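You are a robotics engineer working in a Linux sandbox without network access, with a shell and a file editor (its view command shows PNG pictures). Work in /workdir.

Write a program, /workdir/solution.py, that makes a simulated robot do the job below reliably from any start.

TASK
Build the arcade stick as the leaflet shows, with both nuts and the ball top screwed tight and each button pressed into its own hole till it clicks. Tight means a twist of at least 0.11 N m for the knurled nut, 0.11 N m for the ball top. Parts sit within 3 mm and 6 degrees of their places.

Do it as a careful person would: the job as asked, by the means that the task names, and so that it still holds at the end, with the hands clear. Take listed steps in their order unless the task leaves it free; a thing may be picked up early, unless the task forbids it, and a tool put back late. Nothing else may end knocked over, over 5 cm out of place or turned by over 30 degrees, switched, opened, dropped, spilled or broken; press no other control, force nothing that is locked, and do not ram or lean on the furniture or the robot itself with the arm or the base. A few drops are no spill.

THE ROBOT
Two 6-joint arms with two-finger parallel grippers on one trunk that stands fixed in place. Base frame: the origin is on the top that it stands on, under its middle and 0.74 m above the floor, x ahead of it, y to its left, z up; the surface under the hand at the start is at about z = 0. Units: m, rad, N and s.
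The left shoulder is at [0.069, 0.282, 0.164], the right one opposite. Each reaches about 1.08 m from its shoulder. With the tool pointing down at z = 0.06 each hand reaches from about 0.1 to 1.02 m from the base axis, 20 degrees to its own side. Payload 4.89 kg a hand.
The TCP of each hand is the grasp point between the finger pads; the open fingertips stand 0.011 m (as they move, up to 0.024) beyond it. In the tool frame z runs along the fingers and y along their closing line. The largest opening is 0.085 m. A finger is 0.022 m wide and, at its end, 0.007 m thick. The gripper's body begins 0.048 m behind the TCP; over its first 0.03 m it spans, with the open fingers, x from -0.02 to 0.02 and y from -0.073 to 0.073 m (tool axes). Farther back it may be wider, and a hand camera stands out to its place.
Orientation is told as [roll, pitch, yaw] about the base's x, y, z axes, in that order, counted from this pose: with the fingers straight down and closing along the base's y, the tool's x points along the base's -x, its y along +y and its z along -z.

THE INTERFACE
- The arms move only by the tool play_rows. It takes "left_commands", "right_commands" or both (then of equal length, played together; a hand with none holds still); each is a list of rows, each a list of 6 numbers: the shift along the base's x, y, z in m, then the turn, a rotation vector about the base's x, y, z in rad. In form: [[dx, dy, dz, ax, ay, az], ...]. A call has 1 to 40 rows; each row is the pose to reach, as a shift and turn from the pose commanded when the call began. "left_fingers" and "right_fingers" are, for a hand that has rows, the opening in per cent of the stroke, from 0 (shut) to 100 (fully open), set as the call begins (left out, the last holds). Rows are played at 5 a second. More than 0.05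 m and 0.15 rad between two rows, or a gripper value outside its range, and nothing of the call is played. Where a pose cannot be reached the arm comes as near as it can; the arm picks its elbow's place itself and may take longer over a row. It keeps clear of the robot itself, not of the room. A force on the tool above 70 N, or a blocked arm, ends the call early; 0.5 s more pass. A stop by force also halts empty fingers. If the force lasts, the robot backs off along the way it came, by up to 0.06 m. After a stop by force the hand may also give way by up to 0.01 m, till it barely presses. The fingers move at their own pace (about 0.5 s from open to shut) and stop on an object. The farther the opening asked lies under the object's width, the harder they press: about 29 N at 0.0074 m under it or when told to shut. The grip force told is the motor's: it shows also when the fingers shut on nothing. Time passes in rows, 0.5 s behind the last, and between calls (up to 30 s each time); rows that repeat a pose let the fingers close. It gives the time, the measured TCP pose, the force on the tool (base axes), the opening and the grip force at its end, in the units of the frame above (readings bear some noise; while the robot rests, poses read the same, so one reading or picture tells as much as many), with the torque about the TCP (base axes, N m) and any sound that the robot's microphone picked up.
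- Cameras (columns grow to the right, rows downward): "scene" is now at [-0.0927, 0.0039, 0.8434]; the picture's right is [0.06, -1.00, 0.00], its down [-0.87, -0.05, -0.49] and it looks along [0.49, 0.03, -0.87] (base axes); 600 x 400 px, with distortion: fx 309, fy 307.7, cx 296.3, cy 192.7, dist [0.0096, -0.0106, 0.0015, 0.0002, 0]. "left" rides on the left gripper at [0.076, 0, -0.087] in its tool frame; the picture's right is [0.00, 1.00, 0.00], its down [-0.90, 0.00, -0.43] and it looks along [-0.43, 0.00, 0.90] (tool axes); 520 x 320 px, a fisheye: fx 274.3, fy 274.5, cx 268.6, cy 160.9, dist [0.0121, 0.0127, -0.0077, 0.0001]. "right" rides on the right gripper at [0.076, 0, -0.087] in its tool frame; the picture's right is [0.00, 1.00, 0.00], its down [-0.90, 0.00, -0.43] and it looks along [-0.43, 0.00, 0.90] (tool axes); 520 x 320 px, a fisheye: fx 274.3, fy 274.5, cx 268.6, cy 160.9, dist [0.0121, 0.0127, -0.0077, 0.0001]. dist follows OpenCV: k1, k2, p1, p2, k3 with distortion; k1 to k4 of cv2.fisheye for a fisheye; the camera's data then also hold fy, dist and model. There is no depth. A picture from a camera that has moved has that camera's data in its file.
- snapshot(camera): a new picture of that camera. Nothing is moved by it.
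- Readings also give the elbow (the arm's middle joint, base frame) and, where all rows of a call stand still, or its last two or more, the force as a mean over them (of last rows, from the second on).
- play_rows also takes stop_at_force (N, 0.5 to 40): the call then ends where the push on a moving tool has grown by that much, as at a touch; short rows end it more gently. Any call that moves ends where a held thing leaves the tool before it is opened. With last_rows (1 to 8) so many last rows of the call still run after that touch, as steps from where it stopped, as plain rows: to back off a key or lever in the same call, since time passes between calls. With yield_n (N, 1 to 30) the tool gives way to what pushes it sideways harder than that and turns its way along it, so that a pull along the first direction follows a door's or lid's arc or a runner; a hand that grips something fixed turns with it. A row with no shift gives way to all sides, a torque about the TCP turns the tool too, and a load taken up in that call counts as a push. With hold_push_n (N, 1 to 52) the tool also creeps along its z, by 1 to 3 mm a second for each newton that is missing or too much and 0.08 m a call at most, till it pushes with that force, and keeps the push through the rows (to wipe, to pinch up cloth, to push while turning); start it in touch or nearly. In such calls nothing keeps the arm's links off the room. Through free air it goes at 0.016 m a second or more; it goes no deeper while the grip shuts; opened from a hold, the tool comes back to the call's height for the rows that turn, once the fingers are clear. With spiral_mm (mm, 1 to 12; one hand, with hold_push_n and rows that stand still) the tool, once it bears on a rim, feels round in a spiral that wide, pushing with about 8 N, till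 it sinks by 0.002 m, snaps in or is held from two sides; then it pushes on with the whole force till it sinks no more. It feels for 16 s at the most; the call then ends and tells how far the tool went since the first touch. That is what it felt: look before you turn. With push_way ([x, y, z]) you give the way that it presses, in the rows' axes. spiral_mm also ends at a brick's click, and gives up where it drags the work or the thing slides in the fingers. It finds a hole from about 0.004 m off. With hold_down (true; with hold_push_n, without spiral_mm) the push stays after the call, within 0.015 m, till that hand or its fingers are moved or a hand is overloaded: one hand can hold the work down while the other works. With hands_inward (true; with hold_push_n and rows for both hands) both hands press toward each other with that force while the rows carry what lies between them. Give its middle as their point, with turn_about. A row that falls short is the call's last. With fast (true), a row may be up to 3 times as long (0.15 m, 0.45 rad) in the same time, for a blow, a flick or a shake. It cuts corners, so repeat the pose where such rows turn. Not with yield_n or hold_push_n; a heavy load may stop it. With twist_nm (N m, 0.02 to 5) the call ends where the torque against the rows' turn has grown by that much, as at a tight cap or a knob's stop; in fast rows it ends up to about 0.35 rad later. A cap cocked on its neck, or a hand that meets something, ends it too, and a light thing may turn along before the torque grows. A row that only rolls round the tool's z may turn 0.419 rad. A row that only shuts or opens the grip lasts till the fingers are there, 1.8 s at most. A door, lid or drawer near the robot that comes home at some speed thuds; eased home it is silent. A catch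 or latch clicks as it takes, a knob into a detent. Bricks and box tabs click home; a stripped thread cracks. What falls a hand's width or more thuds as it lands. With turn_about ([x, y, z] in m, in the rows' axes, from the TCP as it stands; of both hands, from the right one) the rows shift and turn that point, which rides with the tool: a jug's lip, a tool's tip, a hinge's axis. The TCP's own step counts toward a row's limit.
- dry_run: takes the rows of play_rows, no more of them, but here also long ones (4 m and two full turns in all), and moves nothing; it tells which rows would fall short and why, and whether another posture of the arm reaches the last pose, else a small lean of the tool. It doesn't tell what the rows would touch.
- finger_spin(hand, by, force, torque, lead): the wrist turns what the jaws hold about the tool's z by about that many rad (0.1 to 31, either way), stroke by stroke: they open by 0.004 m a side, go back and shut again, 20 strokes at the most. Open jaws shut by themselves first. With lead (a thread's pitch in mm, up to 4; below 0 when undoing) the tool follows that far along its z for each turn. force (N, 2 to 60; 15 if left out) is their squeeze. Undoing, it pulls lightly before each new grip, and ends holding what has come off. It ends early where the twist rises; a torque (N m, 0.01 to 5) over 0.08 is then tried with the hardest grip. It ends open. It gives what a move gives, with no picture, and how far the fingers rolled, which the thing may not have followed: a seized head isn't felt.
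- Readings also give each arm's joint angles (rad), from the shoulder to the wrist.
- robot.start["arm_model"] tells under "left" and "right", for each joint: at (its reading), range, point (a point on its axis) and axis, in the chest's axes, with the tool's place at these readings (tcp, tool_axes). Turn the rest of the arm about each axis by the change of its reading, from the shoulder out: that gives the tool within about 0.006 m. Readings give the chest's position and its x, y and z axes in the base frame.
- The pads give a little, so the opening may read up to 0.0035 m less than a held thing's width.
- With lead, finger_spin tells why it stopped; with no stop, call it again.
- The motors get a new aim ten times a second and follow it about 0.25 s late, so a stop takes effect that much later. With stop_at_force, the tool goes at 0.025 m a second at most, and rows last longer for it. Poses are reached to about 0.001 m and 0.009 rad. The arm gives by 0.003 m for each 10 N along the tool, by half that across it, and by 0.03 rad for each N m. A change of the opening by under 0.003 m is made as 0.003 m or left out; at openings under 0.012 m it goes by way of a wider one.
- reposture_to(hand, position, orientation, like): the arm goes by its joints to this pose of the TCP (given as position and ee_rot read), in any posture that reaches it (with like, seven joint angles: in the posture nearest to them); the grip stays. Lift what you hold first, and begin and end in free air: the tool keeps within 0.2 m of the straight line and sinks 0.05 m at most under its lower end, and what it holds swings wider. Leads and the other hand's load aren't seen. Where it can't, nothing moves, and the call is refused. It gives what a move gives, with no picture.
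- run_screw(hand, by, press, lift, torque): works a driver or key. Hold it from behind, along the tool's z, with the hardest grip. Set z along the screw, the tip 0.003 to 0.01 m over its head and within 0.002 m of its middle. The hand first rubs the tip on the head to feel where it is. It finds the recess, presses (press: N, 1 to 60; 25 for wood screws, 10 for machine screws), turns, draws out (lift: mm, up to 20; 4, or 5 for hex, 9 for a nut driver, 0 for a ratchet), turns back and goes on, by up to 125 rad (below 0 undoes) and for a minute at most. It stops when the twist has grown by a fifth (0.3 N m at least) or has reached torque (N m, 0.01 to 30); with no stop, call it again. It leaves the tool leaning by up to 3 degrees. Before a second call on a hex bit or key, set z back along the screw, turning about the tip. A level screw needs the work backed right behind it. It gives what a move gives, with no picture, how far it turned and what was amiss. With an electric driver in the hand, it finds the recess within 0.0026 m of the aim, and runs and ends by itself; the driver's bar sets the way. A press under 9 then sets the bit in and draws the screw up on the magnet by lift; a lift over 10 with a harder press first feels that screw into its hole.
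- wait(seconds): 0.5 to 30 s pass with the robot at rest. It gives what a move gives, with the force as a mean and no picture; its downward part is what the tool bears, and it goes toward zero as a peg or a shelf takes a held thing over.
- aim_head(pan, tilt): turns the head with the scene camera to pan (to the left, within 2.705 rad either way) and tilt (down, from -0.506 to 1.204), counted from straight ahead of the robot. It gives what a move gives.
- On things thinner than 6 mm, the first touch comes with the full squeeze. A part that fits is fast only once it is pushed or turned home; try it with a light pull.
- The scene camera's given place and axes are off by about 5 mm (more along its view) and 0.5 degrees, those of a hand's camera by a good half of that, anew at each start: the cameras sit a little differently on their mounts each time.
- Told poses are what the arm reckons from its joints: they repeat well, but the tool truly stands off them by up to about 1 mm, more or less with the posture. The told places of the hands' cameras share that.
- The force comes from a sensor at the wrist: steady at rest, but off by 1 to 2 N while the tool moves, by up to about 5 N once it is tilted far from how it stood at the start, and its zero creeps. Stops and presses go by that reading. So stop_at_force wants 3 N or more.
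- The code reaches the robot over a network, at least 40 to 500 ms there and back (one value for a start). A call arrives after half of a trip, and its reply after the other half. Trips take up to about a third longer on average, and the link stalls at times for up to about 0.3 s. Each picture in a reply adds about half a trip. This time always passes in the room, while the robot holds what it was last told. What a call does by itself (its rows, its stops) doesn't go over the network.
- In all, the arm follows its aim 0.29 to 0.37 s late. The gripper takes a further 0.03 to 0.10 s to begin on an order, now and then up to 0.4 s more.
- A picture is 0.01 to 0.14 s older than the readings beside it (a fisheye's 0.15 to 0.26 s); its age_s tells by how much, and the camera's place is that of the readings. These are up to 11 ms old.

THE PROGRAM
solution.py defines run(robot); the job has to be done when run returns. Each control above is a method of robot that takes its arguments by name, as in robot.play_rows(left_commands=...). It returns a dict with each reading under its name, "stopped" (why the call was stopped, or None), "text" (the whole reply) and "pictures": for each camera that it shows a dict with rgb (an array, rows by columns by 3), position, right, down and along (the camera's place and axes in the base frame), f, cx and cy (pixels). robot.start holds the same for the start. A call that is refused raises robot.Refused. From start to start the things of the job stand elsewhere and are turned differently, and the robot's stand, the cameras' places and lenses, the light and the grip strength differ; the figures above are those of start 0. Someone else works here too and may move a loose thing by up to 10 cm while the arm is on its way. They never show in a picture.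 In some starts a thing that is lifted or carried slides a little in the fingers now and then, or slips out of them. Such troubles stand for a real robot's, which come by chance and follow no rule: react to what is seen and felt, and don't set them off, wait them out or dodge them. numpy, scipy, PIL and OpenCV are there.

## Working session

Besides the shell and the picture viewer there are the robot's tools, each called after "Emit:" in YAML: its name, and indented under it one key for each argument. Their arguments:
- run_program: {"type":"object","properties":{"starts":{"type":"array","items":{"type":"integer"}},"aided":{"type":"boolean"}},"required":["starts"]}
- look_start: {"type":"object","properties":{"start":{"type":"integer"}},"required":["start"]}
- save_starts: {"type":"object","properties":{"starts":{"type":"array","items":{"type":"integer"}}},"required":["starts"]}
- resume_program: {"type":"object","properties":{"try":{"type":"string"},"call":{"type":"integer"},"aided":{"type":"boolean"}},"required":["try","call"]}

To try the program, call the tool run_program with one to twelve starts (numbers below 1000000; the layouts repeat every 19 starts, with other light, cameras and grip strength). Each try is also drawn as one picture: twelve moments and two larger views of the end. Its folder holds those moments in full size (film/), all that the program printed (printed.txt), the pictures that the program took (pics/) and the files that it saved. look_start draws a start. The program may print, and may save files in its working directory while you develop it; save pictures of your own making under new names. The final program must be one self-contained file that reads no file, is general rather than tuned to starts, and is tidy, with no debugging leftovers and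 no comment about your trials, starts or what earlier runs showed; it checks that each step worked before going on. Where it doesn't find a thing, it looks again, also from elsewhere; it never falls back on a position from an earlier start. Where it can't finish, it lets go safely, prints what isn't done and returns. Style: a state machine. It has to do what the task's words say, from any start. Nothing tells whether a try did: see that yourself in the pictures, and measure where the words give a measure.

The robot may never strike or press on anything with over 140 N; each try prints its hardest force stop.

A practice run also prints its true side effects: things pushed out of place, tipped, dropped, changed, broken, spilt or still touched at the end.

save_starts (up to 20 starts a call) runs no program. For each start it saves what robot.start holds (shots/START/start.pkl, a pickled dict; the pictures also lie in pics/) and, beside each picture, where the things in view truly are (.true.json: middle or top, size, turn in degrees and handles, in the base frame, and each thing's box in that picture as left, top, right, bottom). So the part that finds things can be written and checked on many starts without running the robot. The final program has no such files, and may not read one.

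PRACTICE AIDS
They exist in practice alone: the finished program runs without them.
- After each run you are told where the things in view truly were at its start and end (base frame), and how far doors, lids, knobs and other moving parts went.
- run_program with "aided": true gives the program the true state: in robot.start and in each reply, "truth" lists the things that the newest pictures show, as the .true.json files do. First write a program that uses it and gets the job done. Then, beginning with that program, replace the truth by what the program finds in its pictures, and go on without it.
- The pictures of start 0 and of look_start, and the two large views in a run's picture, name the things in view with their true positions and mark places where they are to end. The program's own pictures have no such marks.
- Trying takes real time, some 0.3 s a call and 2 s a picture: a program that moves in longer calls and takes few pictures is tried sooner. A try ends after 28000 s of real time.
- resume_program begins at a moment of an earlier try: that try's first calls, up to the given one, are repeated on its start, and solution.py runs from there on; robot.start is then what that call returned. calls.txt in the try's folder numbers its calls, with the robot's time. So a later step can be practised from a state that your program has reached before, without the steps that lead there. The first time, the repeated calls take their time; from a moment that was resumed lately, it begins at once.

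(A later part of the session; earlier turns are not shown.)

```bash
cd /workdir; cat dev/s9_dev.py; cat dev/lg.sh; cat dev/ed.py
```

```text
# ---- dev logging
import pickle, time, traceback
np.set_printoptions(precision=1, suppress=True, linewidth=200)
OPT = dict(nospin=False, stop=None, first=0, drop={}, rdrop=(), seed=0)
#OPT
LAST = ['']
_print = print
def print(*a, **k):
    if 'file' in k: return _print(*a, **k)
    LAST[0] = ' '.join(map(str, a)); LAST.append(1)
    if len(LAST) < 7 or not ':' in LAST[0] or LAST[0].startswith('Not'): _print(LAST[0][:90])
class Dev(Job):
    def __init__(self, robot):
        self.log, self.state, self.dropped = [], '', set()
        self.out = open('log.txt', 'w')
        super().__init__(robot)
        self.rng = np.random.default_rng([OPT['seed'], int(abs(robot.start['left_position'][0] * 1e4)), int(robot.start['pictures']['scene']['rgb'].sum())])
    def say(self, *a): print(*a, file=self.out, flush=True)
    def truth(self, seen):
        T = [t for t in self.reply.get('truth') or [] if seen.kind.name.split()[0] in t['name'].split() and ('button' in t['name']) == ('button' in seen.kind.name)]
        if not T: return None, None
        t = min(T, key=lambda t: np.linalg.norm(seen.middle - t['centre']))
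        return np.array(t['centre']) - UP * (0.0043 if seen.kind is LEVER else 0.0012 if seen.kind is BALL and t['tilt'] < 10 else 0.001 if 'button' in t['name'] else 0), t
    def show(self, seen, base=None):
        m, t = self.truth(base or seen)
        return '%s %s ax %s s%.2f' % (seen.kind.name, seen.middle / MM, np.round(seen.axes[:, 2] * 100).astype(int), seen.score) + ('' if t is None else ' err %s tilt %s' % (((base or seen).middle - m) / MM, t['tilt']))
    def call(self, name, **kw):
        super().call(name, **kw)
        extra = [x for x in self.reply['text'].split('\n') if x and not x.startswith(('left', 'right', 'chest', 'head', 'time', 'stops so', 'truth', 'hardest'))]
        if name == 'finger_spin': extra = ['%s rolled %s' % ([e[:60] for e in extra if 'stopped' in e or 'heard' in e], self.reply['fingers rolled'])]
        text = '; '.join(extra)
        for a, b in (("the force on the tool changed by as much as was asked; the commanded pose now lies on the row's line, as far along as the tool got", "touch"), ('; the commanded pose is now the measured one', ''), ('stopped in ', ''), (' tool went since the first touch', ''), ('it sank and bears again, or is held from two sides', 'sank/held')): text = text.replace(a, b)
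        if extra and name != 'snapshot':
            h = self.arm.hand
            self.say('   ', text[:200], 'z %.1f w %.1f F' % (self.reply[h + '_position'][2] / MM, self.reply[h + '_width'] / MM), np.array(self.reply[h + '_contact_force']))
        if name == 'snapshot' and kw['camera'] != 'scene':
            cam = kw['camera']; a = self.arms[cam == 'right']
            self.log.append(dict(tag=self.state, kind=self.steps[0].kind.name if self.steps else '', hand=cam, pic=self.pictures[cam], pos=a.position, att=a.attitude, w=a.width, mount=a.mount, truth=self.reply.get('truth'), left=len(self.steps),
                held=[(b.hand, b.position, b.attitude, b.held.middle, b.held.axes) for b in self.arms if b.held], case=self.room and self.room.case, tray=self.room and self.room.tray[1:3], t=self.reply['time']))
    def examine(self, lead):
        seen = super().examine(lead)
        if seen is None: self.say('%d p%d refuted' % (N[0], len(self.log)), self.show(lead))
        return seen
    def advance(self, state):
        self.state = n = state.__name__; pr = self.progress; tr = pr.troubles; t0 = time.process_time()
        if n == 'find' and OPT['first'] and len(self.steps) == len(STEPS): self.steps = [STEPS[i] for i in OPT['first']]
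        if n == 'screw' and OPT['nospin']:
            pr.fast, pr.turned, state = True, 37, self.release
        if n == OPT['stop']: return None
        key = (n, STEPS.index(self.step) if False else [i for i, s in enumerate(STEPS) if s is self.step][0]) if self.steps else None
        if key in OPT['drop'] and key not in self.dropped:
            self.dropped.add(key); a = self.arm; off = OPT['drop'][key]
            def drop():
                if off is not None: self.go(a, a.aim + np.array(off) * MM, a.aim_attitude, rises=5)
                held = a.held; a.set_fingers(held.kind.width + 0.006); a.move(a.aim + 0.03 * UP); a.set_fingers(0.0); raise Trouble('TEST DROP at %s' % (a.position / MM))
            state = drop
        if key and key[0] == 'carry' and key[1] in OPT['rdrop'] and key not in self.dropped:
            self.dropped.add(key); a = self.arm
            def rdrop():
                att = self.working_attitude(); way = None
                for rise in range(7):
                    way = way or self.planner.route(a, self.over_spot(self.step.entry + 20 + 15 * rise) - att @ a.held.middle, att)
                k = int(self.rng.integers(0, max(1, int(len(way) * 0.8)))); w = a.held.kind.width + 0.012
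                if k: a.play(way[:k])
                a.play(way[k:k + 4], w); a.sync(); a.move(a.aim + 0.03 * UP); a.set_fingers(0.0); raise Trouble('TEST DROP at %s' % (way[k][0] / MM))
            state = rdrop
        if key == ('carry', 0) and OPT.get('lay') and key not in self.dropped:
            self.dropped.add(key); a = self.arm
            def lay():
                spot = self.planner.free_spots(a)[0][0]; ok = False
                for yaw in self.rng.permutation(24) * math.pi / 12:
                    att = yawed(yaw) @ turn([self.rng.choice([-1, 1]) * 1.25, 0, 0]) if OPT['lay'] == 1 else yawed(yaw) @ turn([0.3, 0, 0])
                    if OPT['lay'] == 1 and self.try_go(a, at_height(spot, 0.135) - at_height(att @ a.held.middle, 0), att): ok = True; break
                    if OPT['lay'] == 2 and self.try_go(a, self.over_spot(20) + self.rng.normal(0, 0.012, 3) * [1, 1, 0] - att @ a.held.middle, att): ok = True; break
                a.set_fingers(0.03); a.move(a.aim + 0.04 * UP); a.set_fingers(0.0); raise Trouble('TEST LAY %s' % ok)
            state = lay
        nxt = super().advance(state); a = self.arm; info = ''
        try:
            if pr.troubles > tr: info = 'TROUBLE ' + LAST[0].split(':', 1)[-1][:110]
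            elif n == 'calibrate': info = 'mount %s case %s' % (a.mount * 1000, self.room.case * 1000)
            elif n == 'survey': info = 'tray %s ' % (self.room.tray.middle / MM) + ' '.join('%s%.2f' % (s.kind.name[:3], s.score) for s in self.room.loose)
            elif n == 'find' and nxt in (self.pick, self.judge): info = self.show(pr.target)
            elif n == 'pick': info = 'w %.1f tilt %.0f held %s' % (a.width / MM, math.degrees(angle_between(a.attitude[:, 2], UP)), a.held.middle / MM)
            elif n == 'carry': now = a.load_seen(); info = 'w %.1f dx %.1f ' % (a.width / MM, (now.middle - a.held.middle)[0] / MM) + self.show(now, a.to_base(a.held)) + ' SLID' * (nxt == self.set_down)
            elif n == 'inspect': info = '%s ' % pr.hole_seen + self.show(a.held, a.to_base(a.held))
            elif n == 'judge' and nxt != self.next_step: info = nxt.__name__
            elif n == 'insert': info = 'z %.1f' % (a.position[2] / MM)
            elif n == 'set_down': info = 'at %s tilt %.0f' % (pr.last_place / MM, math.degrees(angle_between(a.attitude[:, 2], UP)))
            elif n == 'verify': info = nxt.__name__ + ('' if self.step.hole or not pr.target else ' ' + self.show(pr.target) + ' off %s turned %.0f' % ((pr.target.middle - self.over_spot(self.step.seat)) / MM, pr.turned))
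        except Exception: info = traceback.format_exc()[-200:]
        if info or n in ('press', 'finish'): self.say('%d t%.0f p%d c%.0f %s' % (N[0], self.reply['time'], len(self.log), time.process_time() - t0, n), info)
        return nxt
N = [0]
class Counted:
    def __init__(self, robot): self._r = robot
    def __getattr__(self, k):
        v = getattr(self._r, k)
        if k in ('start', 'Refused'): return v
        def f(**kw):
            N[0] += 1; return v(**kw)
        return f
def run(robot):
    job = Dev(Counted(robot))
    try: job.run()
    finally: pickle.dump(job.log, open('data.pkl', 'wb'))
#!/bin/sh
cut -c1-${4:-190} /workdir/runs/$1/log.txt | sed -n "${2:-1},${3:-999}p"
def edit(p, *pairs):
    p='/workdir/dev/'+p; s=open(p).read()
    for a,b in pairs:
        if isinstance(a,tuple):
            i=s.index(a[0]); j=s.index(a[1],i) if a[1] else len(s); s=s[:i]+b+s[j:]
        else:
            assert a in s,(p,a); s=s.replace(a,b)
    open(p,'w').write(s)
```

```bash
cd /workdir; cat dev/s1_core.py
```

```text
"""Builds the arcade stick: lever unit, nuts, shaft cover, dust washer, ball top, buttons."""
import functools
import itertools
import math
from collections import namedtuple

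import cv2
import numpy as np
from scipy.optimize import least_squares
from scipy.spatial.transform import Rotation

MM = 1e-3
UP = np.array([0.0, 0.0, 1.0])
HANDS = ("left", "right")
SIDE = {"left": 1.0, "right": -1.0}

# The gripper. A hand's attitude is its turn from "fingers down, closing along y".
CAMERA_AT = np.array([-0.0763, 0.0, 0.0867])
STROKE = 0.085


class Trouble(Exception):
    """A step did not work as planned."""


def turn(vector):
    return Rotation.from_rotvec(vector).as_matrix()


def turn_vector(matrix):
    return Rotation.from_matrix(matrix).as_rotvec()


def yawed(angle):
    return turn([0.0, 0.0, angle])


def wrap(angle, period=2 * math.pi):
    return (angle + period / 2) % period - period / 2


def unit(vector):
    return vector / np.maximum(np.linalg.norm(vector, axis=-1, keepdims=True), 1e-12)


def heading(angle):
    angle = np.asarray(angle, float)
    return np.stack([np.cos(angle), np.sin(angle), np.zeros_like(angle)], -1)


def at_height(point, z):
    return np.array([point[0], point[1], z])


def upright_axes(axis):
    """Axes whose third one is `axis`, by the shortest turn from the base's."""
    pivot = np.cross(UP, axis)
    return turn((unit(pivot) if pivot.any() else np.eye(3)[0]) * angle_between(UP, axis))


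def angle_between(first, second):
    return np.arccos(np.clip((first * second).sum(-1), -1.0, 1.0))


def leaning(yaw, tilt):
    """The attitude whose back leans toward the heading `yaw`, with the camera on its upper side."""
    return yawed(yaw) @ turn([0.0, tilt, 0.0])


def circle(radius, z, count=40):
    return radius * heading(np.arange(count) * 2 * math.pi / count) + z * UP


def tip_depth(opening):
    """How far the fingertips stand beyond the TCP at this opening."""
    return math.sqrt(0.057 ** 2 - (opening / 2 - 0.0055) ** 2) - 0.0325


def finger_points(opening, side):
    """Points on the faces of one finger and its links, from the TCP in the hand's axes."""
    levels = ((0, 11, 7), (6, 11, 13), (14, 11, 13), (24, 11, 13), (36, 11, 15), (42, 14, 36), (56, 19, 38))
    return np.array([(x * half * MM, side * (opening / 2 + y * thickness * MM), rise * MM - tip_depth(opening))
                     for rise, half, thickness in levels for x in (-1, -0.5, 0, 0.5, 1) for y in (0, 0.5, 1)])


@functools.lru_cache(maxsize=32)
def hand_points(opening):
    """Points on the fingers, the gripper's body, the wrist and the camera."""
    body = [(x, y, 0.048) for x in (-0.02, 0.02) for y in np.linspace(-0.073, 0.073, 9)]
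    camera = [(x, y, z) for x, z in ((-0.052, 0.075), (-0.076, 0.075), (-0.100, 0.075), (-0.112, 0.11))
              for y in (-0.024, 0, 0.024)]
    wrist = [circle(radius * MM, z * MM, 14) for radius, z in ((42, 80), (50, 105), (56, 130), (60, 155), (62, 180))]
    return np.vstack([finger_points(opening, 1), finger_points(opening, -1), body, camera, *wrist])


# ---------------------------------------------------------------- cameras

class View:
    """A picture with its camera; `mount` is the measured error of the camera's mounting."""

    def __init__(self, picture, mount=None):
        self.picture = picture
        self.rgb = np.asarray(picture["rgb"], np.float32)
        self.free = np.ones(self.rgb.shape[:2], np.float32)
        axes = np.stack([picture["right"], picture["down"], picture["along"]], 1)
        self.axes = Rotation.from_matrix(axes).as_matrix()
        self.eye = np.array(picture["position"], float)
        if mount is not None:
            self.eye = self.eye + self.axes @ mount[:3]
            self.axes = self.axes @ turn(mount[3:])
        self.focal = np.array([picture["f"], picture.get("fy", picture["f"])])
        self.centre = np.array([picture["cx"], picture["cy"]])
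        self.dist = np.array(picture.get("dist", [0.0] * 5))
        self.fisheye = picture.get("model") == "fisheye"

    def _bend(self, square):
        k = self.dist
        if self.fisheye:
            return 1 + square * (k[0] + square * (k[1] + square * (k[2] + square * k[3])))
        return 1 + square * (k[0] + square * (k[1] + square * k[4]))

    def pixels(self, points):
        local = (np.asarray(points, float) - self.eye) @ self.axes
        radius = np.maximum(np.hypot(local[..., 0], local[..., 1]), 1e-12)
        angle = np.minimum(np.arctan2(radius, local[..., 2]), 1.35 if self.fisheye else 1.05)
        reach = angle if self.fisheye else np.tan(angle)
        scale = reach * self._bend(reach * reach) / radius
        return local[..., :2] * scale[..., None] * self.focal + self.centre

    def rays(self, pixels):
        flat = (np.asarray(pixels, float) - self.centre) / self.focal
        bent = np.maximum(np.linalg.norm(flat, axis=-1), 1e-12)
        reach = bent
        for _ in range(6):
            reach = bent / self._bend(reach * reach)
        angle = reach if self.fisheye else np.arctan(reach)
        local = np.concatenate([flat * (np.sin(angle) / bent)[..., None], np.cos(angle)[..., None]], -1)
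        return local @ self.axes.T

    def on_plane(self, pixels, z):
        rays = self.rays(pixels)
        return self.eye + rays * ((z - self.eye[2]) / np.minimum(rays[..., 2], -1e-3))[..., None]

    def inside(self, pixels, margin=2):
        rows, columns = self.rgb.shape[:2]
        return ((pixels[..., 0] >= margin) & (pixels[..., 0] <= columns - 1 - margin)
                & (pixels[..., 1] >= margin) & (pixels[..., 1] <= rows - 1 - margin))

    def shows(self, pixels):
        """Whether the pixels are in the picture and not on the fingers."""
        return self.inside(pixels) & (sample(self.free, pixels) > 0.99)

    def mask(self, points):
        cv2.fillConvexPoly(self.free, cv2.convexHull(self.pixels(points).round().astype(np.int32)), 0)

    def grey(self):
        return self.rgb.mean(2)

    def cast(self):
        """The gains of red, green and blue with which the picture shows what is grey."""
        rgb = self.rgb[::8, ::8] + 1
        return np.median(rgb / rgb.mean(2, keepdims=True), axis=(0, 1))

    def plan_view(self, image, middle, half, step):
        """`image` laid onto the level plane through `middle`: rows run along x, columns along y."""
        x = middle[0] + np.arange(-half[0], half[0] + step / 2, step)
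        y = middle[1] + np.arange(-half[1], half[1] + step / 2, step)
        points = np.stack(np.broadcast_arrays(x[:, None], y[None, :], middle[2]), -1)
        pixels = self.pixels(points)
        return sample(image, pixels), points, pixels


def sample(image, pixels):
    """The image's values at these pixels, interpolated."""
    grid = pixels.reshape(-1, pixels.shape[-2] if pixels.ndim > 1 else 1, 2).astype(np.float32)
    values = cv2.remap(image, grid, None, cv2.INTER_LINEAR, borderMode=cv2.BORDER_REPLICATE)
    return values.reshape(pixels.shape[:-1] + image.shape[2:])


# ---------------------------------------------------------------- the case

PANEL_Z = 0.053
CASE_HALF = np.array([0.130, 0.085])
HOLES = {"green": (22, 8), "yellow": (59, 20), "red": (96, 16), "start": (-4, 58),
         "white": (22, -31), "blue": (59, -19), "orange": (96, -23)}
RING = {name: (15.2 if name == "start" else 18.2) * MM for name in HOLES}
WELL = np.array([-62.0, -8.0]) * MM
WELL_HALF = 25.4 * MM
STUD_REACH = 40 * MM
STUD_HEIGHT = 9 * MM


def placed(pose, local, lift=0.0):
    """Points of a level frame (x, y, z, yaw) in the base frame."""
    local = np.asarray(local, float)
    return (pose[:3] + lift * UP + local[..., :1] * heading(pose[3])
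            + local[..., 1:2] * heading(pose[3] + math.pi / 2))


def localised(pose, points):
    return (points - pose[:3]) @ yawed(pose[3])[:, :2]


def hole(name):
    return np.array(HOLES[name]) * MM


def panel_outline(filled, with_well):
    """Rows of point, outward normal, middle, reach, roundness and fullness for the panel's dark marks."""
    around = heading(np.arange(48) * math.pi / 24)[:, :2]
    marks = [(hole(name) + around * RING[name], around, [*hole(name), RING[name], 1, name in filled])
             for name in HOLES if name != "white" or name not in filled]
    along = np.linspace(-0.021, 0.021, 16)[:, None]
    for normal in heading(np.arange(4) * math.pi / 2)[:, :2] if with_well else ():
        points = WELL + normal * WELL_HALF + along * [-normal[1], normal[0]]
        marks.append((points, np.tile(normal, (16, 1)), [*WELL, WELL_HALF, 0, 0]))
    return np.vstack([np.column_stack([points, normals, np.tile(rest, (len(points), 1))])
                      for points, normals, rest in marks])


def panel_edges(view, pose, outline, span):
    """Pixels where the marks' edges are seen, each with its row of the outline."""
    offsets = np.linspace(-span, span, 41)
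    pixels = view.pixels(placed(pose, outline[:, None, :2] + offsets[None, :, None] * outline[:, None, 2:4]))
    profile = sample(view.rgb.min(2), pixels)
    facing = ((localised(pose, view.eye) - outline[:, :2]) * outline[:, 2:4]).sum(1) > 0
    seen = view.shows(pixels).all(1) & (facing | (outline[:, 8] == 0))
    bright = profile[:, -6:].mean(1)
    dark = profile[:, 8:12].mean(1) if span < 0.003 else 0.35 * bright
    below = profile < ((bright + dark) / 2)[:, None]
    last = 40 - np.argmax(below[:, ::-1], 1)
    level = np.percentile(bright[seen], 75) if seen.any() else 0.0
    good = np.flatnonzero(seen & below.any(1) & (last < 35) & (dark < 0.6 * bright) & (bright > 0.65 * level)
                          & (profile[:, -6:].min(1) > 0.85 * bright))
    last = last[good]
    share = ((bright + dark)[good] / 2 - profile[good, last]) / (profile[good, last + 1] - profile[good, last])
    return pixels[good, last] * (1 - share[:, None]) + pixels[good, last + 1] * share[:, None], outline[good]


def panel_misses(view, pose, pixels, outline):
    """How far (mm) the seen edges lie from the marks."""
    off = localised(pose, view.on_plane(pixels, pose[2])) - outline[:, 4:6]
    reach = np.where(outline[:, 7] > 0, np.linalg.norm(off, axis=1), (off * outline[:, 2:4]).sum(1))
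    return (reach - outline[:, 6]) / MM


def fit_panel(view, pose, outline, free_height=False):
    """Refines the case's pose in one view; also gives the edge points that agree with it."""
    free = np.eye(4)[[0, 1, 2, 3] if free_height else [0, 1, 3]]
    for span in (0.007, 0.005, 0.0025, 0.0025):
        edges = panel_edges(view, pose, outline, span)
        result = least_squares(lambda x: np.r_[panel_misses(view, pose + x @ free, *edges), 10 * x],
                               np.zeros(len(free)), loss="cauchy", f_scale=span * 120, x_scale=MM)
        pose = pose + result.x @ free
    good = np.abs(result.fun[:-len(free)]) < (0.8 if free_height else 0.45)
    return pose, (edges[0][good], edges[1][good])


def fit_mount(pictures, edges, pose):
    """The case's pose and the camera's mounting error that suit all views, and the typical miss (mm).
    A twist of the camera about the hand's axis is left out: these views cannot tell it from one of the case."""
    free = np.vstack([np.eye(6)[:4], [0.0, 0.0, 0.0, 0.0, 0.90, 0.43]])

    def shifted(x):
        return np.array([pose[0] + x[0], pose[1] + x[1], PANEL_Z, pose[3] + x[2]])

    def misses(x):
        return np.concatenate([panel_misses(View(picture, x[3:] @ free), shifted(x), *edge)
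                               for picture, edge in zip(pictures, edges)] + [20 * x])

    result = least_squares(misses, np.zeros(8), loss="soft_l1", f_scale=0.3, x_scale=MM)
    return shifted(result.x), result.x[3:] @ free, float(np.median(np.abs(result.fun)))


def search_panel(view, filled, with_well, middle, half):
    """The case's rough pose, by matching the pattern of its holes in a plan view."""
    step = 2.5 * MM
    flat, points, _ = view.plan_view(view.rgb.min(2), at_height(middle, PANEL_Z), half, step)
    flat = np.log(flat + 25.0)
    grid = np.arange(-56, 57) * step
    grid = np.stack(np.broadcast_arrays(grid[:, None], grid[None, :], 0.0), -1)
    best = (-1.0, None)
    for yaw in np.radians(np.arange(0, 360, 3)):
        local = grid @ yawed(yaw)[:, :2]
        used = (np.abs(local[..., 0]) < 0.122) & (local[..., 1] > -0.055) & (local[..., 1] < 0.079)
        dark = np.zeros_like(used)
        for name in HOLES:
            distance = np.linalg.norm(local - hole(name), axis=-1)
            if name != "white" or name not in filled:
                dark |= distance < RING[name]
            else:
                used &= distance > RING[name] + 0.003
        if with_well:
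            dark |= np.abs(local - WELL).max(-1) < WELL_HALF
        else:
            used &= (np.abs(local - WELL) > [0.035, 0.055]).any(-1)
        weight = used.astype(np.float32)
        pattern = (weight * (dark[used].mean() - dark)).astype(np.float32)
        total, power, match = (cv2.matchTemplate(image, kernel, cv2.TM_CCORR) for image, kernel in
                               ((flat, weight), (flat * flat, weight), (flat, pattern)))
        spread = np.maximum(power - total ** 2 / weight.sum(), 0.02 * weight.sum())
        score = match / np.sqrt(spread * (pattern ** 2).sum())
        row, column = np.unravel_index(score.argmax(), score.shape)
        if score[row, column] > best[0]:
            best = (score[row, column], np.r_[points[row + 56, column + 56], wrap(yaw)])
    return best
```

```bash
cd /workdir; cat dev/s2_parts.py
```

```text
# ---------------------------------------------------------------- parts and how they look

Sighting = namedtuple("Sighting", "kind middle axes score")

# Per colour: the mix of red, green and blue in which its edges are sought, and its hues (degrees).
COLOURS = {"red": ((1, -0.5, -0.5), (-14, 9)), "orange": ((1, -0.2, -0.8), (11, 32)),
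           "yellow": ((0.5, 0.5, -1), (36, 64)), "brass": ((0.6, 0.4, -1), (28, 64)),
           "green": ((-0.7, 1, -0.3), (105, 158)), "teal": ((-1, 0.5, 0.5), (163, 198)),
           "blue": ((-0.6, -0.4, 1), (208, 245)), "white": ((0.2, 0.2, 0.6), None),
           "black": ((-0.33, -0.33, -0.33), None), "grey": ((0.33, 0.33, 0.33), None)}


def tint(rgb, colour):
    """How much each pixel is of this colour: 0 to 1 for a hue, a logarithm for black and white."""
    mix, hues = COLOURS[colour]
    if hues is None:
        return np.sign(mix[0]) * np.log(rgb @ np.abs(mix) + 15)
    hue, saturation, value = cv2.split(cv2.cvtColor(rgb, cv2.COLOR_RGB2HSV))
    within = (hues[1] - hues[0]) / 2 - np.abs(wrap(hue - sum(hues) / 2, 360))
    return np.clip(within / 4 + 0.5, 0, 1) * np.clip((saturation * value / (value + 12) - 0.28) / 0.15, 0, 1)


def loop_outline(view, points, order, keep=True, count=48):
    """Evenly spread points of a closed line, with their outward normals in the picture."""
    pixels, following = view.pixels(points), np.roll(order, -1)
    sides = pixels[following] - pixels[order]
    lengths = np.linalg.norm(sides, axis=1) * keep + 1e-9
    marks = (np.arange(count) + 0.5) / count * lengths.sum()
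    side = np.searchsorted(lengths.cumsum(), marks)
    share = ((lengths.cumsum()[side] - marks) / lengths[side])[:, None]
    normals = unit(sides[side, ::-1] * [1, -1])
    normals *= np.sign(((pixels[order[side]] - pixels.mean(0)) * normals).sum())
    return points[order[side]] * share + points[following[side]] * (1 - share), normals


def rectangle(half_x, half_y, z):
    """Points along a rectangle, and for each whether the side that begins there is clear of the corners."""
    corners = np.array([[half_x, half_y, z], [-half_x, half_y, z], [-half_x, -half_y, z], [half_x, -half_y, z]])
    points = np.vstack([np.linspace(a + 0.006 * unit(b - a), b - 0.006 * unit(b - a), 16)
                        for a, b in zip(corners, np.roll(corners, -1, 0))])
    return points, np.arange(64) % 16 < 15


class Round:
    """A kind of round part. In mm: its cylinders (radius, from, to) over its foot, its width between the
    pads, the level at which they hold it, how far the fingertips reach past that, and the radius of a bore
    that shows dark. `tilts` are those, in degrees, at which it rests when it has toppled."""

    span = 0.014

    def __init__(self, name, colour, steps, width, level, reach, tilts=(), bore=0):
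        steps = np.array(steps) * MM
        self.name, self.colour, self.tilts, self.bore = name, colour, np.radians(tilts), bore * MM
        self.radius, self.foot = steps[:, 0].max(), steps[:, 2].max() / 2
        self.width, self.level, self.reach = width * MM, level * MM - self.foot, reach * MM
        self.points = np.vstack([circle(step[0], z - self.foot) for step in steps for z in step[1:]])
        self.steps = np.arange(len(self.points)) // 80
        self.blocks = [self.points]

    def rest(self, axis):
        """How high the middle lies over the floor."""
        return -(self.points @ upright_axes(axis)[2]).min()

    def outline(self, view, middle, axes):
        """Points on the edges that the view should show, their normals and the sense of each edge."""
        points = middle + self.points @ axes.T
        order = cv2.convexHull(view.pixels(points).astype(np.float32), returnPoints=False)[:, 0]
        loops = [loop_outline(view, points, order, self.steps[order] == self.steps[np.roll(order, -1)])]
        facing = unit(view.eye - middle) @ axes[:, 2]
        if self.bore and abs(facing) > 0.5:
            mouth = circle(self.bore, math.copysign(self.foot, facing))
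            loops.append(loop_outline(view, middle + mouth @ axes.T, np.arange(40), count=20))
        points, normals = (np.vstack(part) for part in zip(*loops))
        return points, normals, np.where(np.arange(len(points)) < 48, 1.0, -1.0)


class Ball(Round):
    """The ball top; it stands on a small flat around its threaded hole."""

    def __init__(self):
        super().__init__("ball top", "red", [(17.3, 0, 30.4)], 34.2, 15.2, 10)
        self.points = np.vstack([circle(self.radius * math.cos(a), self.radius * math.sin(a))
                                 for a in np.linspace(-1.5, 1.5, 21)])
        self.steps, self.blocks = np.zeros(len(self.points)), [self.points]

    def rest(self, axis):
        return self.foot if axis[2] > 0.9 else 17 * MM


class Lever:
    """The lever unit; its middle is that of its plate's top, and the plate's holes lie along its y.
    Toppled, it lies `on_side` and shows its `flank`: the plate's edge, its base's edge and a red `switch`."""

    name, colour, half = "lever unit", "grey", np.array([0.028, 0.050])
    span, radius, foot, tip, width, level, reach = 0.045, 0.030, 0.032, 0.0415, 0.0088, 0.015, 0.012
    points = np.vstack([rectangle(*half, 0.0)[0], rectangle(0.022, 0.022, -foot)[0]])
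    blocks, tilts, on_side = [points, circle(0.0045, tip)], (), math.radians(84)
    flank = np.array([[(x, -y, low), (x, y, low), (x, y, high), (x, -y, high)] for x, y, low, high in
                      ((-28, 47, -2.5, 0), (-23.5, 24, -32.5, -28.5), (-23.5, 14.3, -28.5, -14))]) * MM
    switch = flank[2].mean(0)

    def rest(self, axis):
        return self.foot if axis[2] > 0.5 else self.half[0]

    def outline(self, view, middle, axes):
        if axes[2, 2] < 0.5:
            loops = [loop_outline(view, middle + corners @ axes.T, np.arange(4), count=24) for corners in self.flank]
            return (*(np.vstack(part) for part in zip(*loops)), np.r_[np.ones(48), np.zeros(24)])
        points, keep = rectangle(*self.half, 0.0)
        loops = [loop_outline(view, middle + points @ axes.T, np.arange(64), keep)]
        for reach in (-STUD_REACH, STUD_REACH):
            points = middle + (circle(3 * MM, 0.0) + [0.0, reach, 0.0]) @ axes.T
            loops.append(loop_outline(view, points, np.arange(40), count=12))
        return (*(np.vstack(part) for part in zip(*loops)), np.r_[np.zeros(48), -np.ones(24)])


class Tray:
    """The tray, seen by the inner edge of its dark rim; its long side lies along its y."""

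    colour, half, floor, rim, rim_width = "grey", np.array([0.150, 0.360]), 0.0052, 0.0115, 0.0045
    pedestal = np.array([0.010, 0.300, 0.017])
    pegs = ((0.010, 0.300, 0.011, 0.017), (0.010, 0.300, 0.006, 0.022),
            (-0.070, 0.305, 0.004, 0.018), (0.094, 0.300, 0.007, 0.018))

    def outline(self, view, middle, axes):
        inner = self.half - self.rim_width
        points, keep = rectangle(*inner, self.floor)
        eye = (view.eye - middle) @ axes
        points[((np.abs(points[:, :2]) >= inner) & (eye[:2] / points[:, :2] > 1)).any(1), 2] = self.rim
        points, normals = loop_outline(view, middle + points @ axes.T, np.arange(64), keep, 160)
        return points, normals, np.ones(160)


class Pads:
    """The wide open fingertips as their own hand's camera sees them: three edges of each, from the TCP."""

    colour = "black"
    edges = np.array([[(-9.6, 43.5, -10.2), (-9.6, 47.5, -10.2)], [(-6, 42.4, -10.2), (6, 42.4, -10.2)],
                      [(10.6, 42.6, -3), (10.6, 42.6, 12)]]) * MM

    def outline(self, view, middle, axes):
        lines = []
        for side, ends in itertools.product((1, -1), self.edges):
            points = middle + (np.linspace(*ends, 8) * [1, side, 1]) @ axes.T
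            pixels = view.pixels(points) - view.pixels(middle + axes @ [0.0, side * 43 * MM, -3 * MM])
            normal = unit(pixels[-1] - pixels[0])[::-1] * [1, -1]
            lines.append((points, np.tile(normal * np.sign(pixels[0] @ normal), (8, 1))))
        return (*(np.vstack(part) for part in zip(*lines)), np.ones(48))


TRAY, LEVER, BALL, PADS = Tray(), Lever(), Ball(), Pads()
NUT = Round("knurled nut", "brass", [(4.7, 0, 5), (7.5, 5, 12.3)], 15.8, 8.5, 5.5, (55, 90, 180), 2.1)
COVER = Round("shaft cover", "black", [(6.1, 0, 30.4)], 12.7, 22, 5, (90,))
WASHER = Round("dust washer", "black", [(18.8, 0, 2)], 37.7, 1, 4.5, (35,))
BUTTONS = {name: Round(f"{name} button", name, [(13.5, 0, 20.3), (16.6, 20.3, 22.2), (12.4, 22.2, 26)],
                       33.1, 21, 4, (81, 180)) for name in HOLES if name != "start"}
BUTTONS["start"] = Round("start button", "black", [(10.8, 0, 20.2), (13.5, 20.2, 22.2), (9.5, 22.2, 26)],
                         27.1, 21, 4, (82, 180))


def freedom(shift, twist=(0, 0, 0), axes=np.eye(3)):
    """The moves that a fit may make: rows of shift (mm) and twist (degrees) along the given axes."""
    moves = np.kron(np.eye(2), axes.T) * np.r_[np.array(shift) * MM, np.radians(twist)][:, None]
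    return moves[moves.any(1)]


def find_edges(view, colour, pixels, normals, signs, span):
    """How far along each normal the edge lies and how clear it is. Sign 0 takes an edge of either sense."""
    offsets = np.arange(-span - 3.5, span + 3.6, 0.5)
    along = normals[:, ::-1] * [0.6, -0.6]
    lines = pixels[:, None] + offsets[None, :, None] * normals[:, None]
    rgb = sum(sample(view.rgb, lines + k * along[:, None]) for k in (-1, 0, 1)) / 3
    profile = rgb @ np.array(COLOURS[colour][0])
    fall = profile[:, :-4] - profile[:, 4:]
    fall = np.where(signs[:, None] == 0, 2.5 * np.abs(fall), signs[:, None] * fall)
    best = 5 + np.argmax(fall[:, 5:-5] * (1 - 0.4 * (offsets[7:-7] / span) ** 2), 1)
    rows = np.arange(len(best))
    inner, before, peak, after, outer = (fall[rows, best + k] for k in (-5, -1, 0, 1, 5))
    fine = np.clip(0.25 * (before - after) / np.minimum(before - 2 * peak + after, -1e-6), -0.5, 0.5)
    contrast = (peak - np.maximum(inner + outer, 0) / 2) / (rgb[rows, best + 2].max(1) + 20)
    return offsets[best + 2] + fine, np.clip((contrast - 0.04) / 0.10, 0, 1)


def fit(kind, views, middle, axes, moves, spans=(5, 3, 2, 2)):
    """Moves a part's outline onto the edges in the views. The score is the share of it that agrees."""
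    total = np.zeros(len(moves))
    for span in spans:
        slopes, misses, weights, shown = [], [], [], []
        for view in views:
            points, normals, signs = kind.outline(view, middle, axes)
            pixels = view.pixels(points)
            miss, clear = find_edges(view, kind.colour, pixels, normals, signs, span)
            shifts = (view.pixels(points[:, None] + 1e-5 * np.eye(3)) - pixels[:, None]) / 1e-5
            slope = (shifts * normals[:, None]).sum(2)
            slopes.append(np.hstack([slope, np.cross(points - middle, slope)]) @ moves.T)
            shown.append(view.shows(pixels))
            misses.append(miss)
            weights.append(clear * shown[-1])
        slopes, misses, weights, shown = (np.concatenate(part) for part in (slopes, misses, weights, shown))
        step = np.zeros(len(moves))
        for _ in range(5):
            pull = slopes.T * weights / (1 + ((misses - slopes @ step) / (0.3 * span)) ** 2)
            step = np.linalg.solve(pull @ slopes + np.eye(len(moves)), pull @ misses - total)
        total += step
        middle, axes = middle + (step @ moves)[:3], turn((step @ moves)[3:]) @ axes
    agreeing = weights * np.exp(-((misses - slopes @ step) / 0.9) ** 2)
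    return Sighting(kind, middle, axes, agreeing.sum() / max(shown.sum(), 0.7 * len(shown)))


def centred_mount(pictures, mount, attitude):
    """The camera's mounting error, amended so that the fingers are seen to close on the hand's axis."""
    told, view = View(pictures[-1]), View(pictures[-1], mount)
    view.rgb = np.max([picture["rgb"] for picture in pictures], axis=0).astype(np.float32)
    pads = fit(PADS, [view], told.eye - attitude @ CAMERA_AT, attitude, freedom((3, 3, 3)), (6, 4, 2, 2))
    aside = (pads.middle - told.eye) @ told.axes[:, 0]
    return mount - np.eye(6)[0] * aside * (pads.score > 0.4 and abs(aside) < 1.5 * MM)


def blobs(image, sigma):
    """The strength of round bright spots of about this size (pixels); ridges and edges give none."""
    smooth = cv2.GaussianBlur(image.astype(np.float32), (0, 0), sigma)
    xx, yy, xy = (cv2.Sobel(smooth, cv2.CV_32F, *order) / 4 for order in ((2, 0), (0, 2), (1, 1)))
    return -sigma ** 2 * ((xx + yy) / 2 + np.hypot((xx - yy) / 2, xy))


def peaks(image, reach, least, count):
    """Rows and columns of the highest local maxima."""
    rows, columns = np.nonzero((image > least) & (image >= cv2.dilate(image, np.ones((2 * reach + 1,) * 2))))
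    best = np.argsort(-image[rows, columns])[:count]
    return list(zip(rows[best], columns[best]))


def search_tray(view):
    """The tray's pose in a far view, by the dark line of its rim. Its size there tells how far off the camera
    really is, and the view is set right by that."""
    step = 3 * MM
    flat, points, _ = view.plan_view(view.grey(), [0.4, 0.0, TRAY.rim], (0.45, 0.7), step)
    lines = np.minimum(cv2.morphologyEx(np.log(flat + 15), cv2.MORPH_BLACKHAT, np.ones((7, 7))), 0.5)
    best = (-1.0, None, None)
    for yaw in np.radians(np.arange(-15, 15.1, 1.0)):
        corners = (TRAY.half - TRAY.rim_width / 2) * [[1, 1], [-1, 1], [-1, -1], [1, -1]] @ yawed(yaw)[:2, :2].T
        pattern = np.zeros((171, 281), np.float32)
        cv2.polylines(pattern, [(corners[:, ::-1] / step + [140, 85]).round().astype(np.int32)], True, 1.0)
        score = cv2.matchTemplate(cv2.blur(lines, (2, 2), anchor=(0, 0)), pattern / pattern.sum(), cv2.TM_CCORR)
        row, column = np.unravel_index(score.argmax(), score.shape)
        if score[row, column] > best[0]:
            best = (score[row, column], at_height(points[row + 85, column + 140], 0.0), yawed(yaw))
    along = view.axes[:, 2]
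    moves = np.vstack([freedom((5, 5, 0), (0, 0, 2)), np.r_[10 * MM * along, 0, 0, 0]])
    tray = fit(TRAY, [view], best[1], best[2], moves, (5, 3, 2, 2))
    error = along * tray.middle[2] / along[2]
    view.eye = view.eye - error
    return tray._replace(middle=tray.middle - error)


def ball_hole(view, middle, closing=(0.0, 0.0, 0.0)):
    """The direction from the ball's middle to its threaded hole, and how clearly this view shows it.
    What looks like a hole where the pads touch, along their `closing` line, does not count."""
    toward = unit(view.eye - middle)
    grid = np.arange(-40, 41) * math.radians(2.0)
    turns = np.stack(np.broadcast_arrays(grid[:, None], grid[None, :], 0.0), -1).reshape(-1, 3)
    frames = upright_axes(toward) @ turn(turns[np.linalg.norm(turns, axis=1) < 1.2])

    def shade(radius):
        ring = unit(circle(radius, 17 * MM, 12))
        pixels = view.pixels(middle + 17 * MM * np.einsum("kij,nj->kni", frames, ring))
        rgb = sample(view.rgb, pixels)
        return np.log(rgb + [8, 25, 25]) @ [0.7, 0.25, 0.25], tint(rgb, "red") * view.shows(pixels)

    around, red = shade(5 * MM)
    inner = np.hstack([shade(1 * MM)[0], shade(2.2 * MM)[0]])
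    depth = np.percentile(around, 10, axis=1) - inner.mean(1)
    depth *= (red.mean(1) > 0.6) & (np.abs(frames[:, :, 2] @ closing) < 0.78)
    best = depth > depth.max() - 0.1 * abs(depth.max()) - 1e-9
    best &= angle_between(frames[:, :, 2], frames[depth.argmax(), :, 2]) < 0.2
    return unit(frames[best, :, 2].mean(0)), float(depth.max())
```

```bash
cd /workdir; cat dev/s3_room.py
```

```text
# ---------------------------------------------------------------- the workplace

CELL = 2 * MM
CORNER = np.array([-0.10, -0.80])
CELLS = np.stack(np.broadcast_arrays(CORNER[0] + CELL * np.arange(480)[:, None],
                                     CORNER[1] + CELL * np.arange(800)[None, :], 0.0), -1)

# Measured from the tray's middle: what bounds the bench, and the leaflet that leans on the back wall.
BENCH_HALF, BACK_WALL = 0.59, 0.35
LEAFLET_FOOT, LEAFLET_HALF, LEAFLET_SLOPE, LEAFLET_TOP = 0.155, 0.215, 1.98, 0.27
# How high the cloth's folds rise, and how near to the trunk a hand can take a thing.
CLOTH_TOP, NEAREST = 0.058, 0.03
# Where the axes of the arm's links may go, clear of the rack on the left and of the sill on the right.
LINK_LEFT, LINK_RIGHT, LINK_AHEAD, LINK_RADIUS = 0.525, -0.51, 0.28, 0.065
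# The sill's front face, and how far the forearm's end, which is thicker than the links, keeps from it.
SILL_FRONT, SILL_HEIGHTS, SILL_GAP = -0.563, (0.25, 0.29), 0.08


def height_at(relief, points):
    cells = np.clip(np.round((points[..., :2] - CORNER) / CELL).astype(int), 0, np.array(relief.shape) - 1)
    return relief[cells[..., 0], cells[..., 1]]


def built_up(relief, blocks):
    """The relief with upright blocks on it, each as wide and as high as its points."""
    layer = np.zeros_like(relief)
    for points in sorted(blocks, key=lambda points: points[:, 2].max()):
        corners = cv2.convexHull(((points[:, 1::-1] - CORNER[::-1]) / CELL * 16).astype(np.int32))
        cv2.fillConvexPoly(layer, corners, float(points[:, 2].max()), shift=4)
    return np.maximum(relief, layer)


def widened(relief, margin):
    size = 2 * round(margin / CELL) + 1
    return cv2.dilate(relief, cv2.getStructuringElement(cv2.MORPH_ELLIPSE, (size, size)))


def blocks_of(sighting):
    return [sighting.middle + block @ sighting.axes.T for block in sighting.kind.blocks]


def apart(first, second):
    return float(np.linalg.norm((first - second)[:2]))


class Room:
    """What is known of the bench: the tray, the case with what is on it, the cloth and the loose parts."""

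    def __init__(self, tray, case, bases):
        self.case, self.bases = case, bases
        self.fitted, self.filled, self.loose = [], set(), []
        self.mislaid = None
        self.cloth = np.zeros(CELLS.shape[:2], np.uint8)
        self.set_tray(tray)

    def set_tray(self, tray):
        self.tray = tray
        x, y = np.moveaxis(((CELLS - tray.middle) @ tray.axes)[..., :2], -1, 0)
        within = np.minimum(TRAY.half[0] - np.abs(x), TRAY.half[1] - np.abs(y))
        self.floor = np.where(within > 0, TRAY.floor, 0.0).astype(np.float32)
        ground = np.where((within > 0) & (within < TRAY.rim_width), TRAY.rim, self.floor)
        x, y = np.moveaxis((CELLS - tray.middle)[..., :2], -1, 0)
        leaflet = np.clip((x - LEAFLET_FOOT) * LEAFLET_SLOPE + 0.02, 0, LEAFLET_TOP)
        ground = np.where((np.abs(y) < LEAFLET_HALF) & (x > LEAFLET_FOOT), leaflet, ground)
        ground = np.where((np.abs(y) > BENCH_HALF) | (x > BACK_WALL), 2.0, ground)
        posts = [tray.middle + tray.axes @ [px, py, 0.0] + circle(radius, top) for px, py, radius, top in TRAY.pegs]
        posts += [at_height(base, 0.0) + circle(0.078, 0.22) for base in self.bases] + [circle(0.05, 0.22)]
        self.ground = built_up(ground.astype(np.float32), posts)

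    def on_case(self, local):
        """A point given over the panel, in the case's axes."""
        return placed(self.case, local[:2], local[2])

    def fixed_relief(self):
        """The height everywhere of all but the loose things."""
        blocks = [placed(self.case, CASE_HALF * [[1, 1], [-1, 1], [-1, -1], [1, -1]])]
        blocks += [self.on_case([*(WELL + [0, reach]), 0]) + circle(2 * MM, STUD_HEIGHT)
                   for reach in (-STUD_REACH, STUD_REACH)]
        for kind, local in self.fitted:
            blocks += blocks_of(Sighting(kind, self.on_case(local), yawed(self.case[3]), 1.0))
        return built_up(self.ground, blocks)

    def relief(self, without=None):
        """The height everywhere of everything, but for what was seen where the sighting `without` is."""
        cloth = cv2.morphologyEx(self.cloth, cv2.MORPH_CLOSE, np.ones((11, 11)))
        folds = 3 * cv2.distanceTransform(cloth, cv2.DIST_L2, 3) * CELL + 0.006 * cloth
        relief = np.maximum(self.fixed_relief(), np.minimum(CLOTH_TOP, folds))
        others = [seen for seen in self.loose if seen.score > 0.45
                  and (without is None or apart(seen.middle, without.middle) > without.kind.span)]
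        return built_up(relief, [block for seen in others for block in blocks_of(seen)])

    def overreach(self, links):
        """How far the arm's links lie beyond the space that is free for them."""
        if links is None:
            return 1.0
        local = links[1:] - self.tray.middle
        x, y, z = local.T
        slope = unit(np.array([1.0, 0.0, LEAFLET_SLOPE]))
        up = np.clip((local - [LEAFLET_FOOT, 0, 0]) @ slope, 0, LEAFLET_TOP / slope[2])
        on_leaflet = up[:, None] * slope + local.clip([LEAFLET_FOOT, -LEAFLET_HALF, 0], [LEAFLET_FOOT, LEAFLET_HALF, 0])
        from_sill = math.hypot(y[3] - SILL_FRONT, z[3] - np.clip(z[3], *SILL_HEIGHTS))
        return max(0.0, y.max() - LINK_LEFT, LINK_RIGHT - y.min(), x.max() - LINK_AHEAD, 0.09 - z.min(),
                   LINK_RADIUS - np.linalg.norm(local - on_leaflet, axis=1).min(), SILL_GAP - from_sill)

    def over_case(self, point):
        return bool((np.abs(localised(self.case, point)) < CASE_HALF).all())

    def hole_at(self, point):
        """The name of the empty hole under this point, if there is one."""
        return next((name for name in HOLES if name not in self.filled
                     and np.linalg.norm(localised(self.case, point) - hole(name)) < 0.007), None)

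    def supports(self, kind, point):
        """The heights of what a part at this point may rest on."""
        if self.over_case(point):
            sunk = [PANEL_Z - 0.019] if kind in BUTTONS.values() and self.hole_at(point) else []
            return [PANEL_Z, PANEL_Z + (-0.022 if kind is LEVER else 0.0025)] + sunk
        heights = [float(height_at(self.floor, point))]
        if kind is WASHER and apart(point, self.tray.middle + self.tray.axes @ TRAY.pedestal) < 0.02:
            return [TRAY.pedestal[2]] + heights
        near = height_at(self.ground, point + circle(0.004, 0.0))
        return heights + [TRAY.rim] * bool(np.isclose(near, TRAY.rim).any())

    # -- looking

    def vetted(self, seen):
        """The sighting, without its score if it is the rim or a peg that looks like a toppled part."""
        buried = height_at(self.ground, seen.middle + circle(2.5 * MM, 0.0, 8)).max() > seen.middle[2] - MM
        return seen._replace(score=0.0) if buried and seen.axes[2, 2] < 0.9 and seen.kind is not WASHER else seen

    def recognise(self, kind, views, guess, thorough):
        """The best fit among the ways in which the part may rest about here."""
        sight = unit(guess.middle - views[-1].eye)
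        ways = [guess.axes if kind in (LEVER, BALL) else np.eye(3)]
        for tilt in kind.tilts if thorough else ():
            ways += [leaning(yaw, tilt) for yaw in np.radians(np.arange(0, 360, 30 if tilt < 3 else 360))]
        fits = []
        for floor, axes in itertools.product(self.supports(kind, guess.middle), ways):
            middle = guess.middle + sight * (floor + kind.rest(axes[:, 2]) - guess.middle[2]) / sight[2]
            turning = kind is LEVER or abs(axes[2, 2]) < 0.9 and kind is not BALL
            moves = freedom((5, 5, 2 * (kind is BALL and len(views) > 1)), (0, 0, 10 * turning))
            seen = self.vetted(fit(kind, views, middle, axes, moves, (7, 4, 2, 2)))
            fits.append((seen.score + 0.06 * (axes[2, 2] > 0.9), len(fits), seen))
        return max(fits)[2]

    def identify(self, lead, views, kinds, least):
        """The part as near views show it, or None if they show nothing or another of these kinds."""
        guess = self.recognise(lead.kind, views[-1:], lead, False)
        rivals = [self.recognise(kind, views, start, True) for kind in set(kinds) if kind.colour == lead.kind.colour
                  for start in (lead, guess)]
        seen = max(rivals, key=lambda seen: seen.score)
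        if seen.score < 0.55 and lead.kind is self.mislaid and lead.kind is not BALL:
            tilts = {LEVER: (15,), WASHER: (30, 65)}.get(lead.kind, (30, 65, 115, 150))
            moves = freedom((5, 5, 5), (15, 15, 15))
            for yaw, tilt in itertools.product(np.radians(np.arange(0, 360, 45)), np.radians(tilts)):
                axes = turn(tilt * heading(yaw)) @ (seen.axes if lead.kind is LEVER else np.eye(3))
                propped = self.vetted(fit(lead.kind, views, seen.middle, axes, moves, (7, 4, 3, 2, 2)))
                rivals.append(propped._replace(score=propped.score - 0.1))
            seen = max(rivals, key=lambda seen: seen.score)
        fair = seen.kind is lead.kind and seen.score > least and any(has_colour(view, seen) for view in views)
        return seen if fair else None

    def on_spot(self, view, kind, seat, most):
        """The part if the view shows it at its seat or up to `most` over it, else None."""
        moves = freedom((1, 1, 0), (0, 0, 1)) if kind is LEVER else freedom((0.4, 0.4, 3))
        fits = [fit(kind, [view], seat + rise * UP, yawed(self.case[3]), moves, (4, 3, 2))
                for rise in np.arange(0, most + MM, 3.2 * MM)]
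        fits = [seen for seen in fits if apart(seen.middle, seat) < 2 * MM and seen.middle[2] > seat[2] - 5 * MM
                and seen.score > 0.45 and has_colour(view, seen)]
        return max(fits, key=lambda seen: seen.score - 3 * (seen.middle[2] - seat[2]), default=None)

    def notice(self, view, kinds):
        """Notes the parts of these kinds that the view shows, and where the cloth lies."""
        middle = view.eye + np.clip(view.on_plane(view.centre, 0.0) - view.eye, -0.2, 0.2)
        flat, _, pixels = view.plan_view(view.rgb, at_height(middle, 0.02), (0.3, 0.3), 1.5 * MM)
        fixed = self.fixed_relief()

        def open_spots(kind, strength, least, count, rise):
            """The strongest spots, at this height over the bench or, for a mislaid part, over the case."""
            spots = []
            for peak in peaks(strength * view.shows(pixels), 6, least, 80):
                high = view.on_plane(pixels[peak], PANEL_Z + rise)
                spots.append(high if kind is self.mislaid and self.over_case(high)
                             else view.on_plane(pixels[peak], TRAY.floor + rise))
            return [spot for spot in spots if self.is_open(view, kind, spot, fixed)][:count]

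        self.loose = [self.seen_again(view, old) if self.is_open(view, old.kind, old.middle, fixed) else old
                      for old in self.loose]
        self.loose = [seen for seen in self.loose if seen.score > 0.3]
        for kind in sorted(set(kinds) - {LEVER}, key=lambda kind: kind.name):
            strength = blobs(tint(flat, kind.colour), min(kind.radius, 0.014) * 0.7 / (1.5 * MM))
            for spot in open_spots(kind, strength, 0.035, 10 if kind is self.mislaid else 5, max(kind.foot, 0.008)):
                guess = Sighting(kind, spot, np.eye(3), 0.0)
                seen = self.recognise(kind, [view], guess, False)
                self.note(view, seen if seen.score > 0.65 else self.recognise(kind, [view], guess, True), fixed)
        if LEVER in kinds:
            holes = open_spots(LEVER, blobs(tint(flat, "black"), 1.5), 0.06, 25, LEVER.foot)
            for floor in (TRAY.floor, PANEL_Z)[:1 + (LEVER is self.mislaid)]:
                for guess in standing_levers(view, holes, floor):
                    self.note(view, self.recognise(LEVER, [view], guess, False), fixed)
        if LEVER is self.mislaid:
            for switch in open_spots(LEVER, blobs(tint(flat, "red"), 8.0), 0.035, 4, 0.049):
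                fits = [self.recognise(LEVER, [view], guess, False) for guess in toppled_levers(switch)]
                self.note(view, max(fits, key=lambda seen: seen.score), fixed)
        self.note_cloth(view)

    def seen_again(self, view, old):
        """The sighting, weighed with what this view shows there."""
        if view.shows(view.pixels(old.middle + old.kind.points[::7] @ old.axes.T)).mean() < 0.8:
            return old
        new = fit(old.kind, [view], old.middle, old.axes, freedom((3, 3, 0), (0, 0, 3)), (5, 3, 2))
        score = new.score * has_colour(view, new)
        return (new if score > 0.6 else old)._replace(score=(old.score + score) / 2)

    def is_open(self, view, kind, point, fixed):
        """Whether such a part may lie at this point, and the view reaches it past all that is fixed."""
        if self.over_case(point):
            behind = view.on_plane(view.pixels(point), PANEL_Z)
            if kind is not self.mislaid or kind.colour == "black" and self.hole_at(behind):
                return False
            point = at_height(point, max(point[2], PANEL_Z))
        sight = point + (view.eye - point) * np.linspace(0, 0.8, 30)[:, None]
        return bool(np.linalg.norm(view.eye - point) < 0.45 and point[0] > NEAREST
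                    and (height_at(fixed, sight) < sight[:, 2] + 0.004).all())

    def note(self, view, seen, fixed):
        """Keeps a fair sighting, unless as good a one is known there."""
        same = [old for old in self.loose if old.kind is seen.kind and apart(old.middle, seen.middle) < 0.014]
        least = 0.4 if seen.axes[2, 2] > 0.9 or seen.kind is self.mislaid else 0.5
        if (seen.score > max([least] + [old.score + 0.2 for old in same]) and has_colour(view, seen)
                and self.is_open(view, seen.kind, seen.middle, fixed)):
            self.forget(seen.middle, seen.kind)
            self.loose.append(seen._replace(score=0.9 * seen.score))

    def forget(self, point, kind=None):
        self.loose = [old for old in self.loose if apart(old.middle, point) >= 0.014 or kind not in (None, old.kind)]

    def note_cloth(self, view):
        pixels = view.pixels(CELLS + 0.008 * UP)
        rgb = sample(view.rgb, pixels)
        steep = np.linalg.norm(CELLS[..., :2] - view.eye[:2], axis=-1) < 0.8 * view.eye[2]
        shown = steep & view.shows(pixels) & (tint(rgb, "red") < 0.5)
        self.cloth[shown] = tint(rgb, "teal")[shown] > 0.3
        self.cloth = cv2.morphologyEx(self.cloth, cv2.MORPH_OPEN, np.ones((3, 3)))

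    def leads(self, kind):
        """The sightings of this kind, the most trustworthy first."""
        def trust(seen):
            rivals = [old.score for old in self.loose if apart(old.middle, seen.middle) < 0.014]
            return 2 * seen.score - max(rivals)

        return sorted((seen for seen in self.loose if seen.kind is kind), key=trust, reverse=True)


def standing_levers(view, spots, floor):
    """The poses on this floor in which two of the dark spots would be the holes of the lever's plate."""
    holes = [view.on_plane(view.pixels(spot), floor + LEVER.foot) for spot in spots]
    return [Sighting(LEVER, (first + second) / 2, yawed(math.atan2(*(first - second)[1::-1]) + math.pi / 2), 0.0)
            for first, second in itertools.combinations(holes, 2) if abs(apart(first, second) - 2 * STUD_REACH) < 0.005]


def toppled_levers(switch):
    """The poses in which a lever on its side would show its switch at this point."""
    ways = [leaning(yaw, LEVER.on_side) for yaw in np.radians(np.arange(0, 360, 15))]
    return [Sighting(LEVER, switch - axes @ LEVER.switch, axes, 0.0) for axes in ways]


def is_filled(view, point):
    """Whether the hole under the point is bright with a button, not dark and empty."""
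    rgb = sample(view.rgb, view.pixels(point + circle(0.007, 0.0)))
    return bool(np.median(rgb.max(1)) > 0.5 * np.percentile(view.rgb.min(2), 85))


def has_colour(view, seen):
    """Whether the inside of the outline has the part's colour. Overexposed pixels say little about a hue."""
    if seen.kind is LEVER:
        return True
    points, _, _ = seen.kind.outline(view, seen.middle, seen.axes)
    pixels = view.pixels(points[:48])
    rings = pixels.mean(0) + (pixels - pixels.mean(0)) * np.array([0.45, 0.6, 0.75, 1.35])[:, None, None]
    rgb = sample(view.rgb, rings)
    shade = tint(rgb, seen.kind.colour)
    if COLOURS[seen.kind.colour][1]:
        return np.average(shade[:3], weights=np.where(rgb[:3].max(-1) > 245, 0.1, 1.0)) > 0.5
    balanced = rgb[:3] / view.cast()
    colourful = np.median(np.ptp(balanced, axis=-1) / (balanced.max(-1) + 20))
    return colourful < 0.2 and np.mean(np.median(shade[:3], axis=0) > shade[3] + 0.12) > 0.5
```

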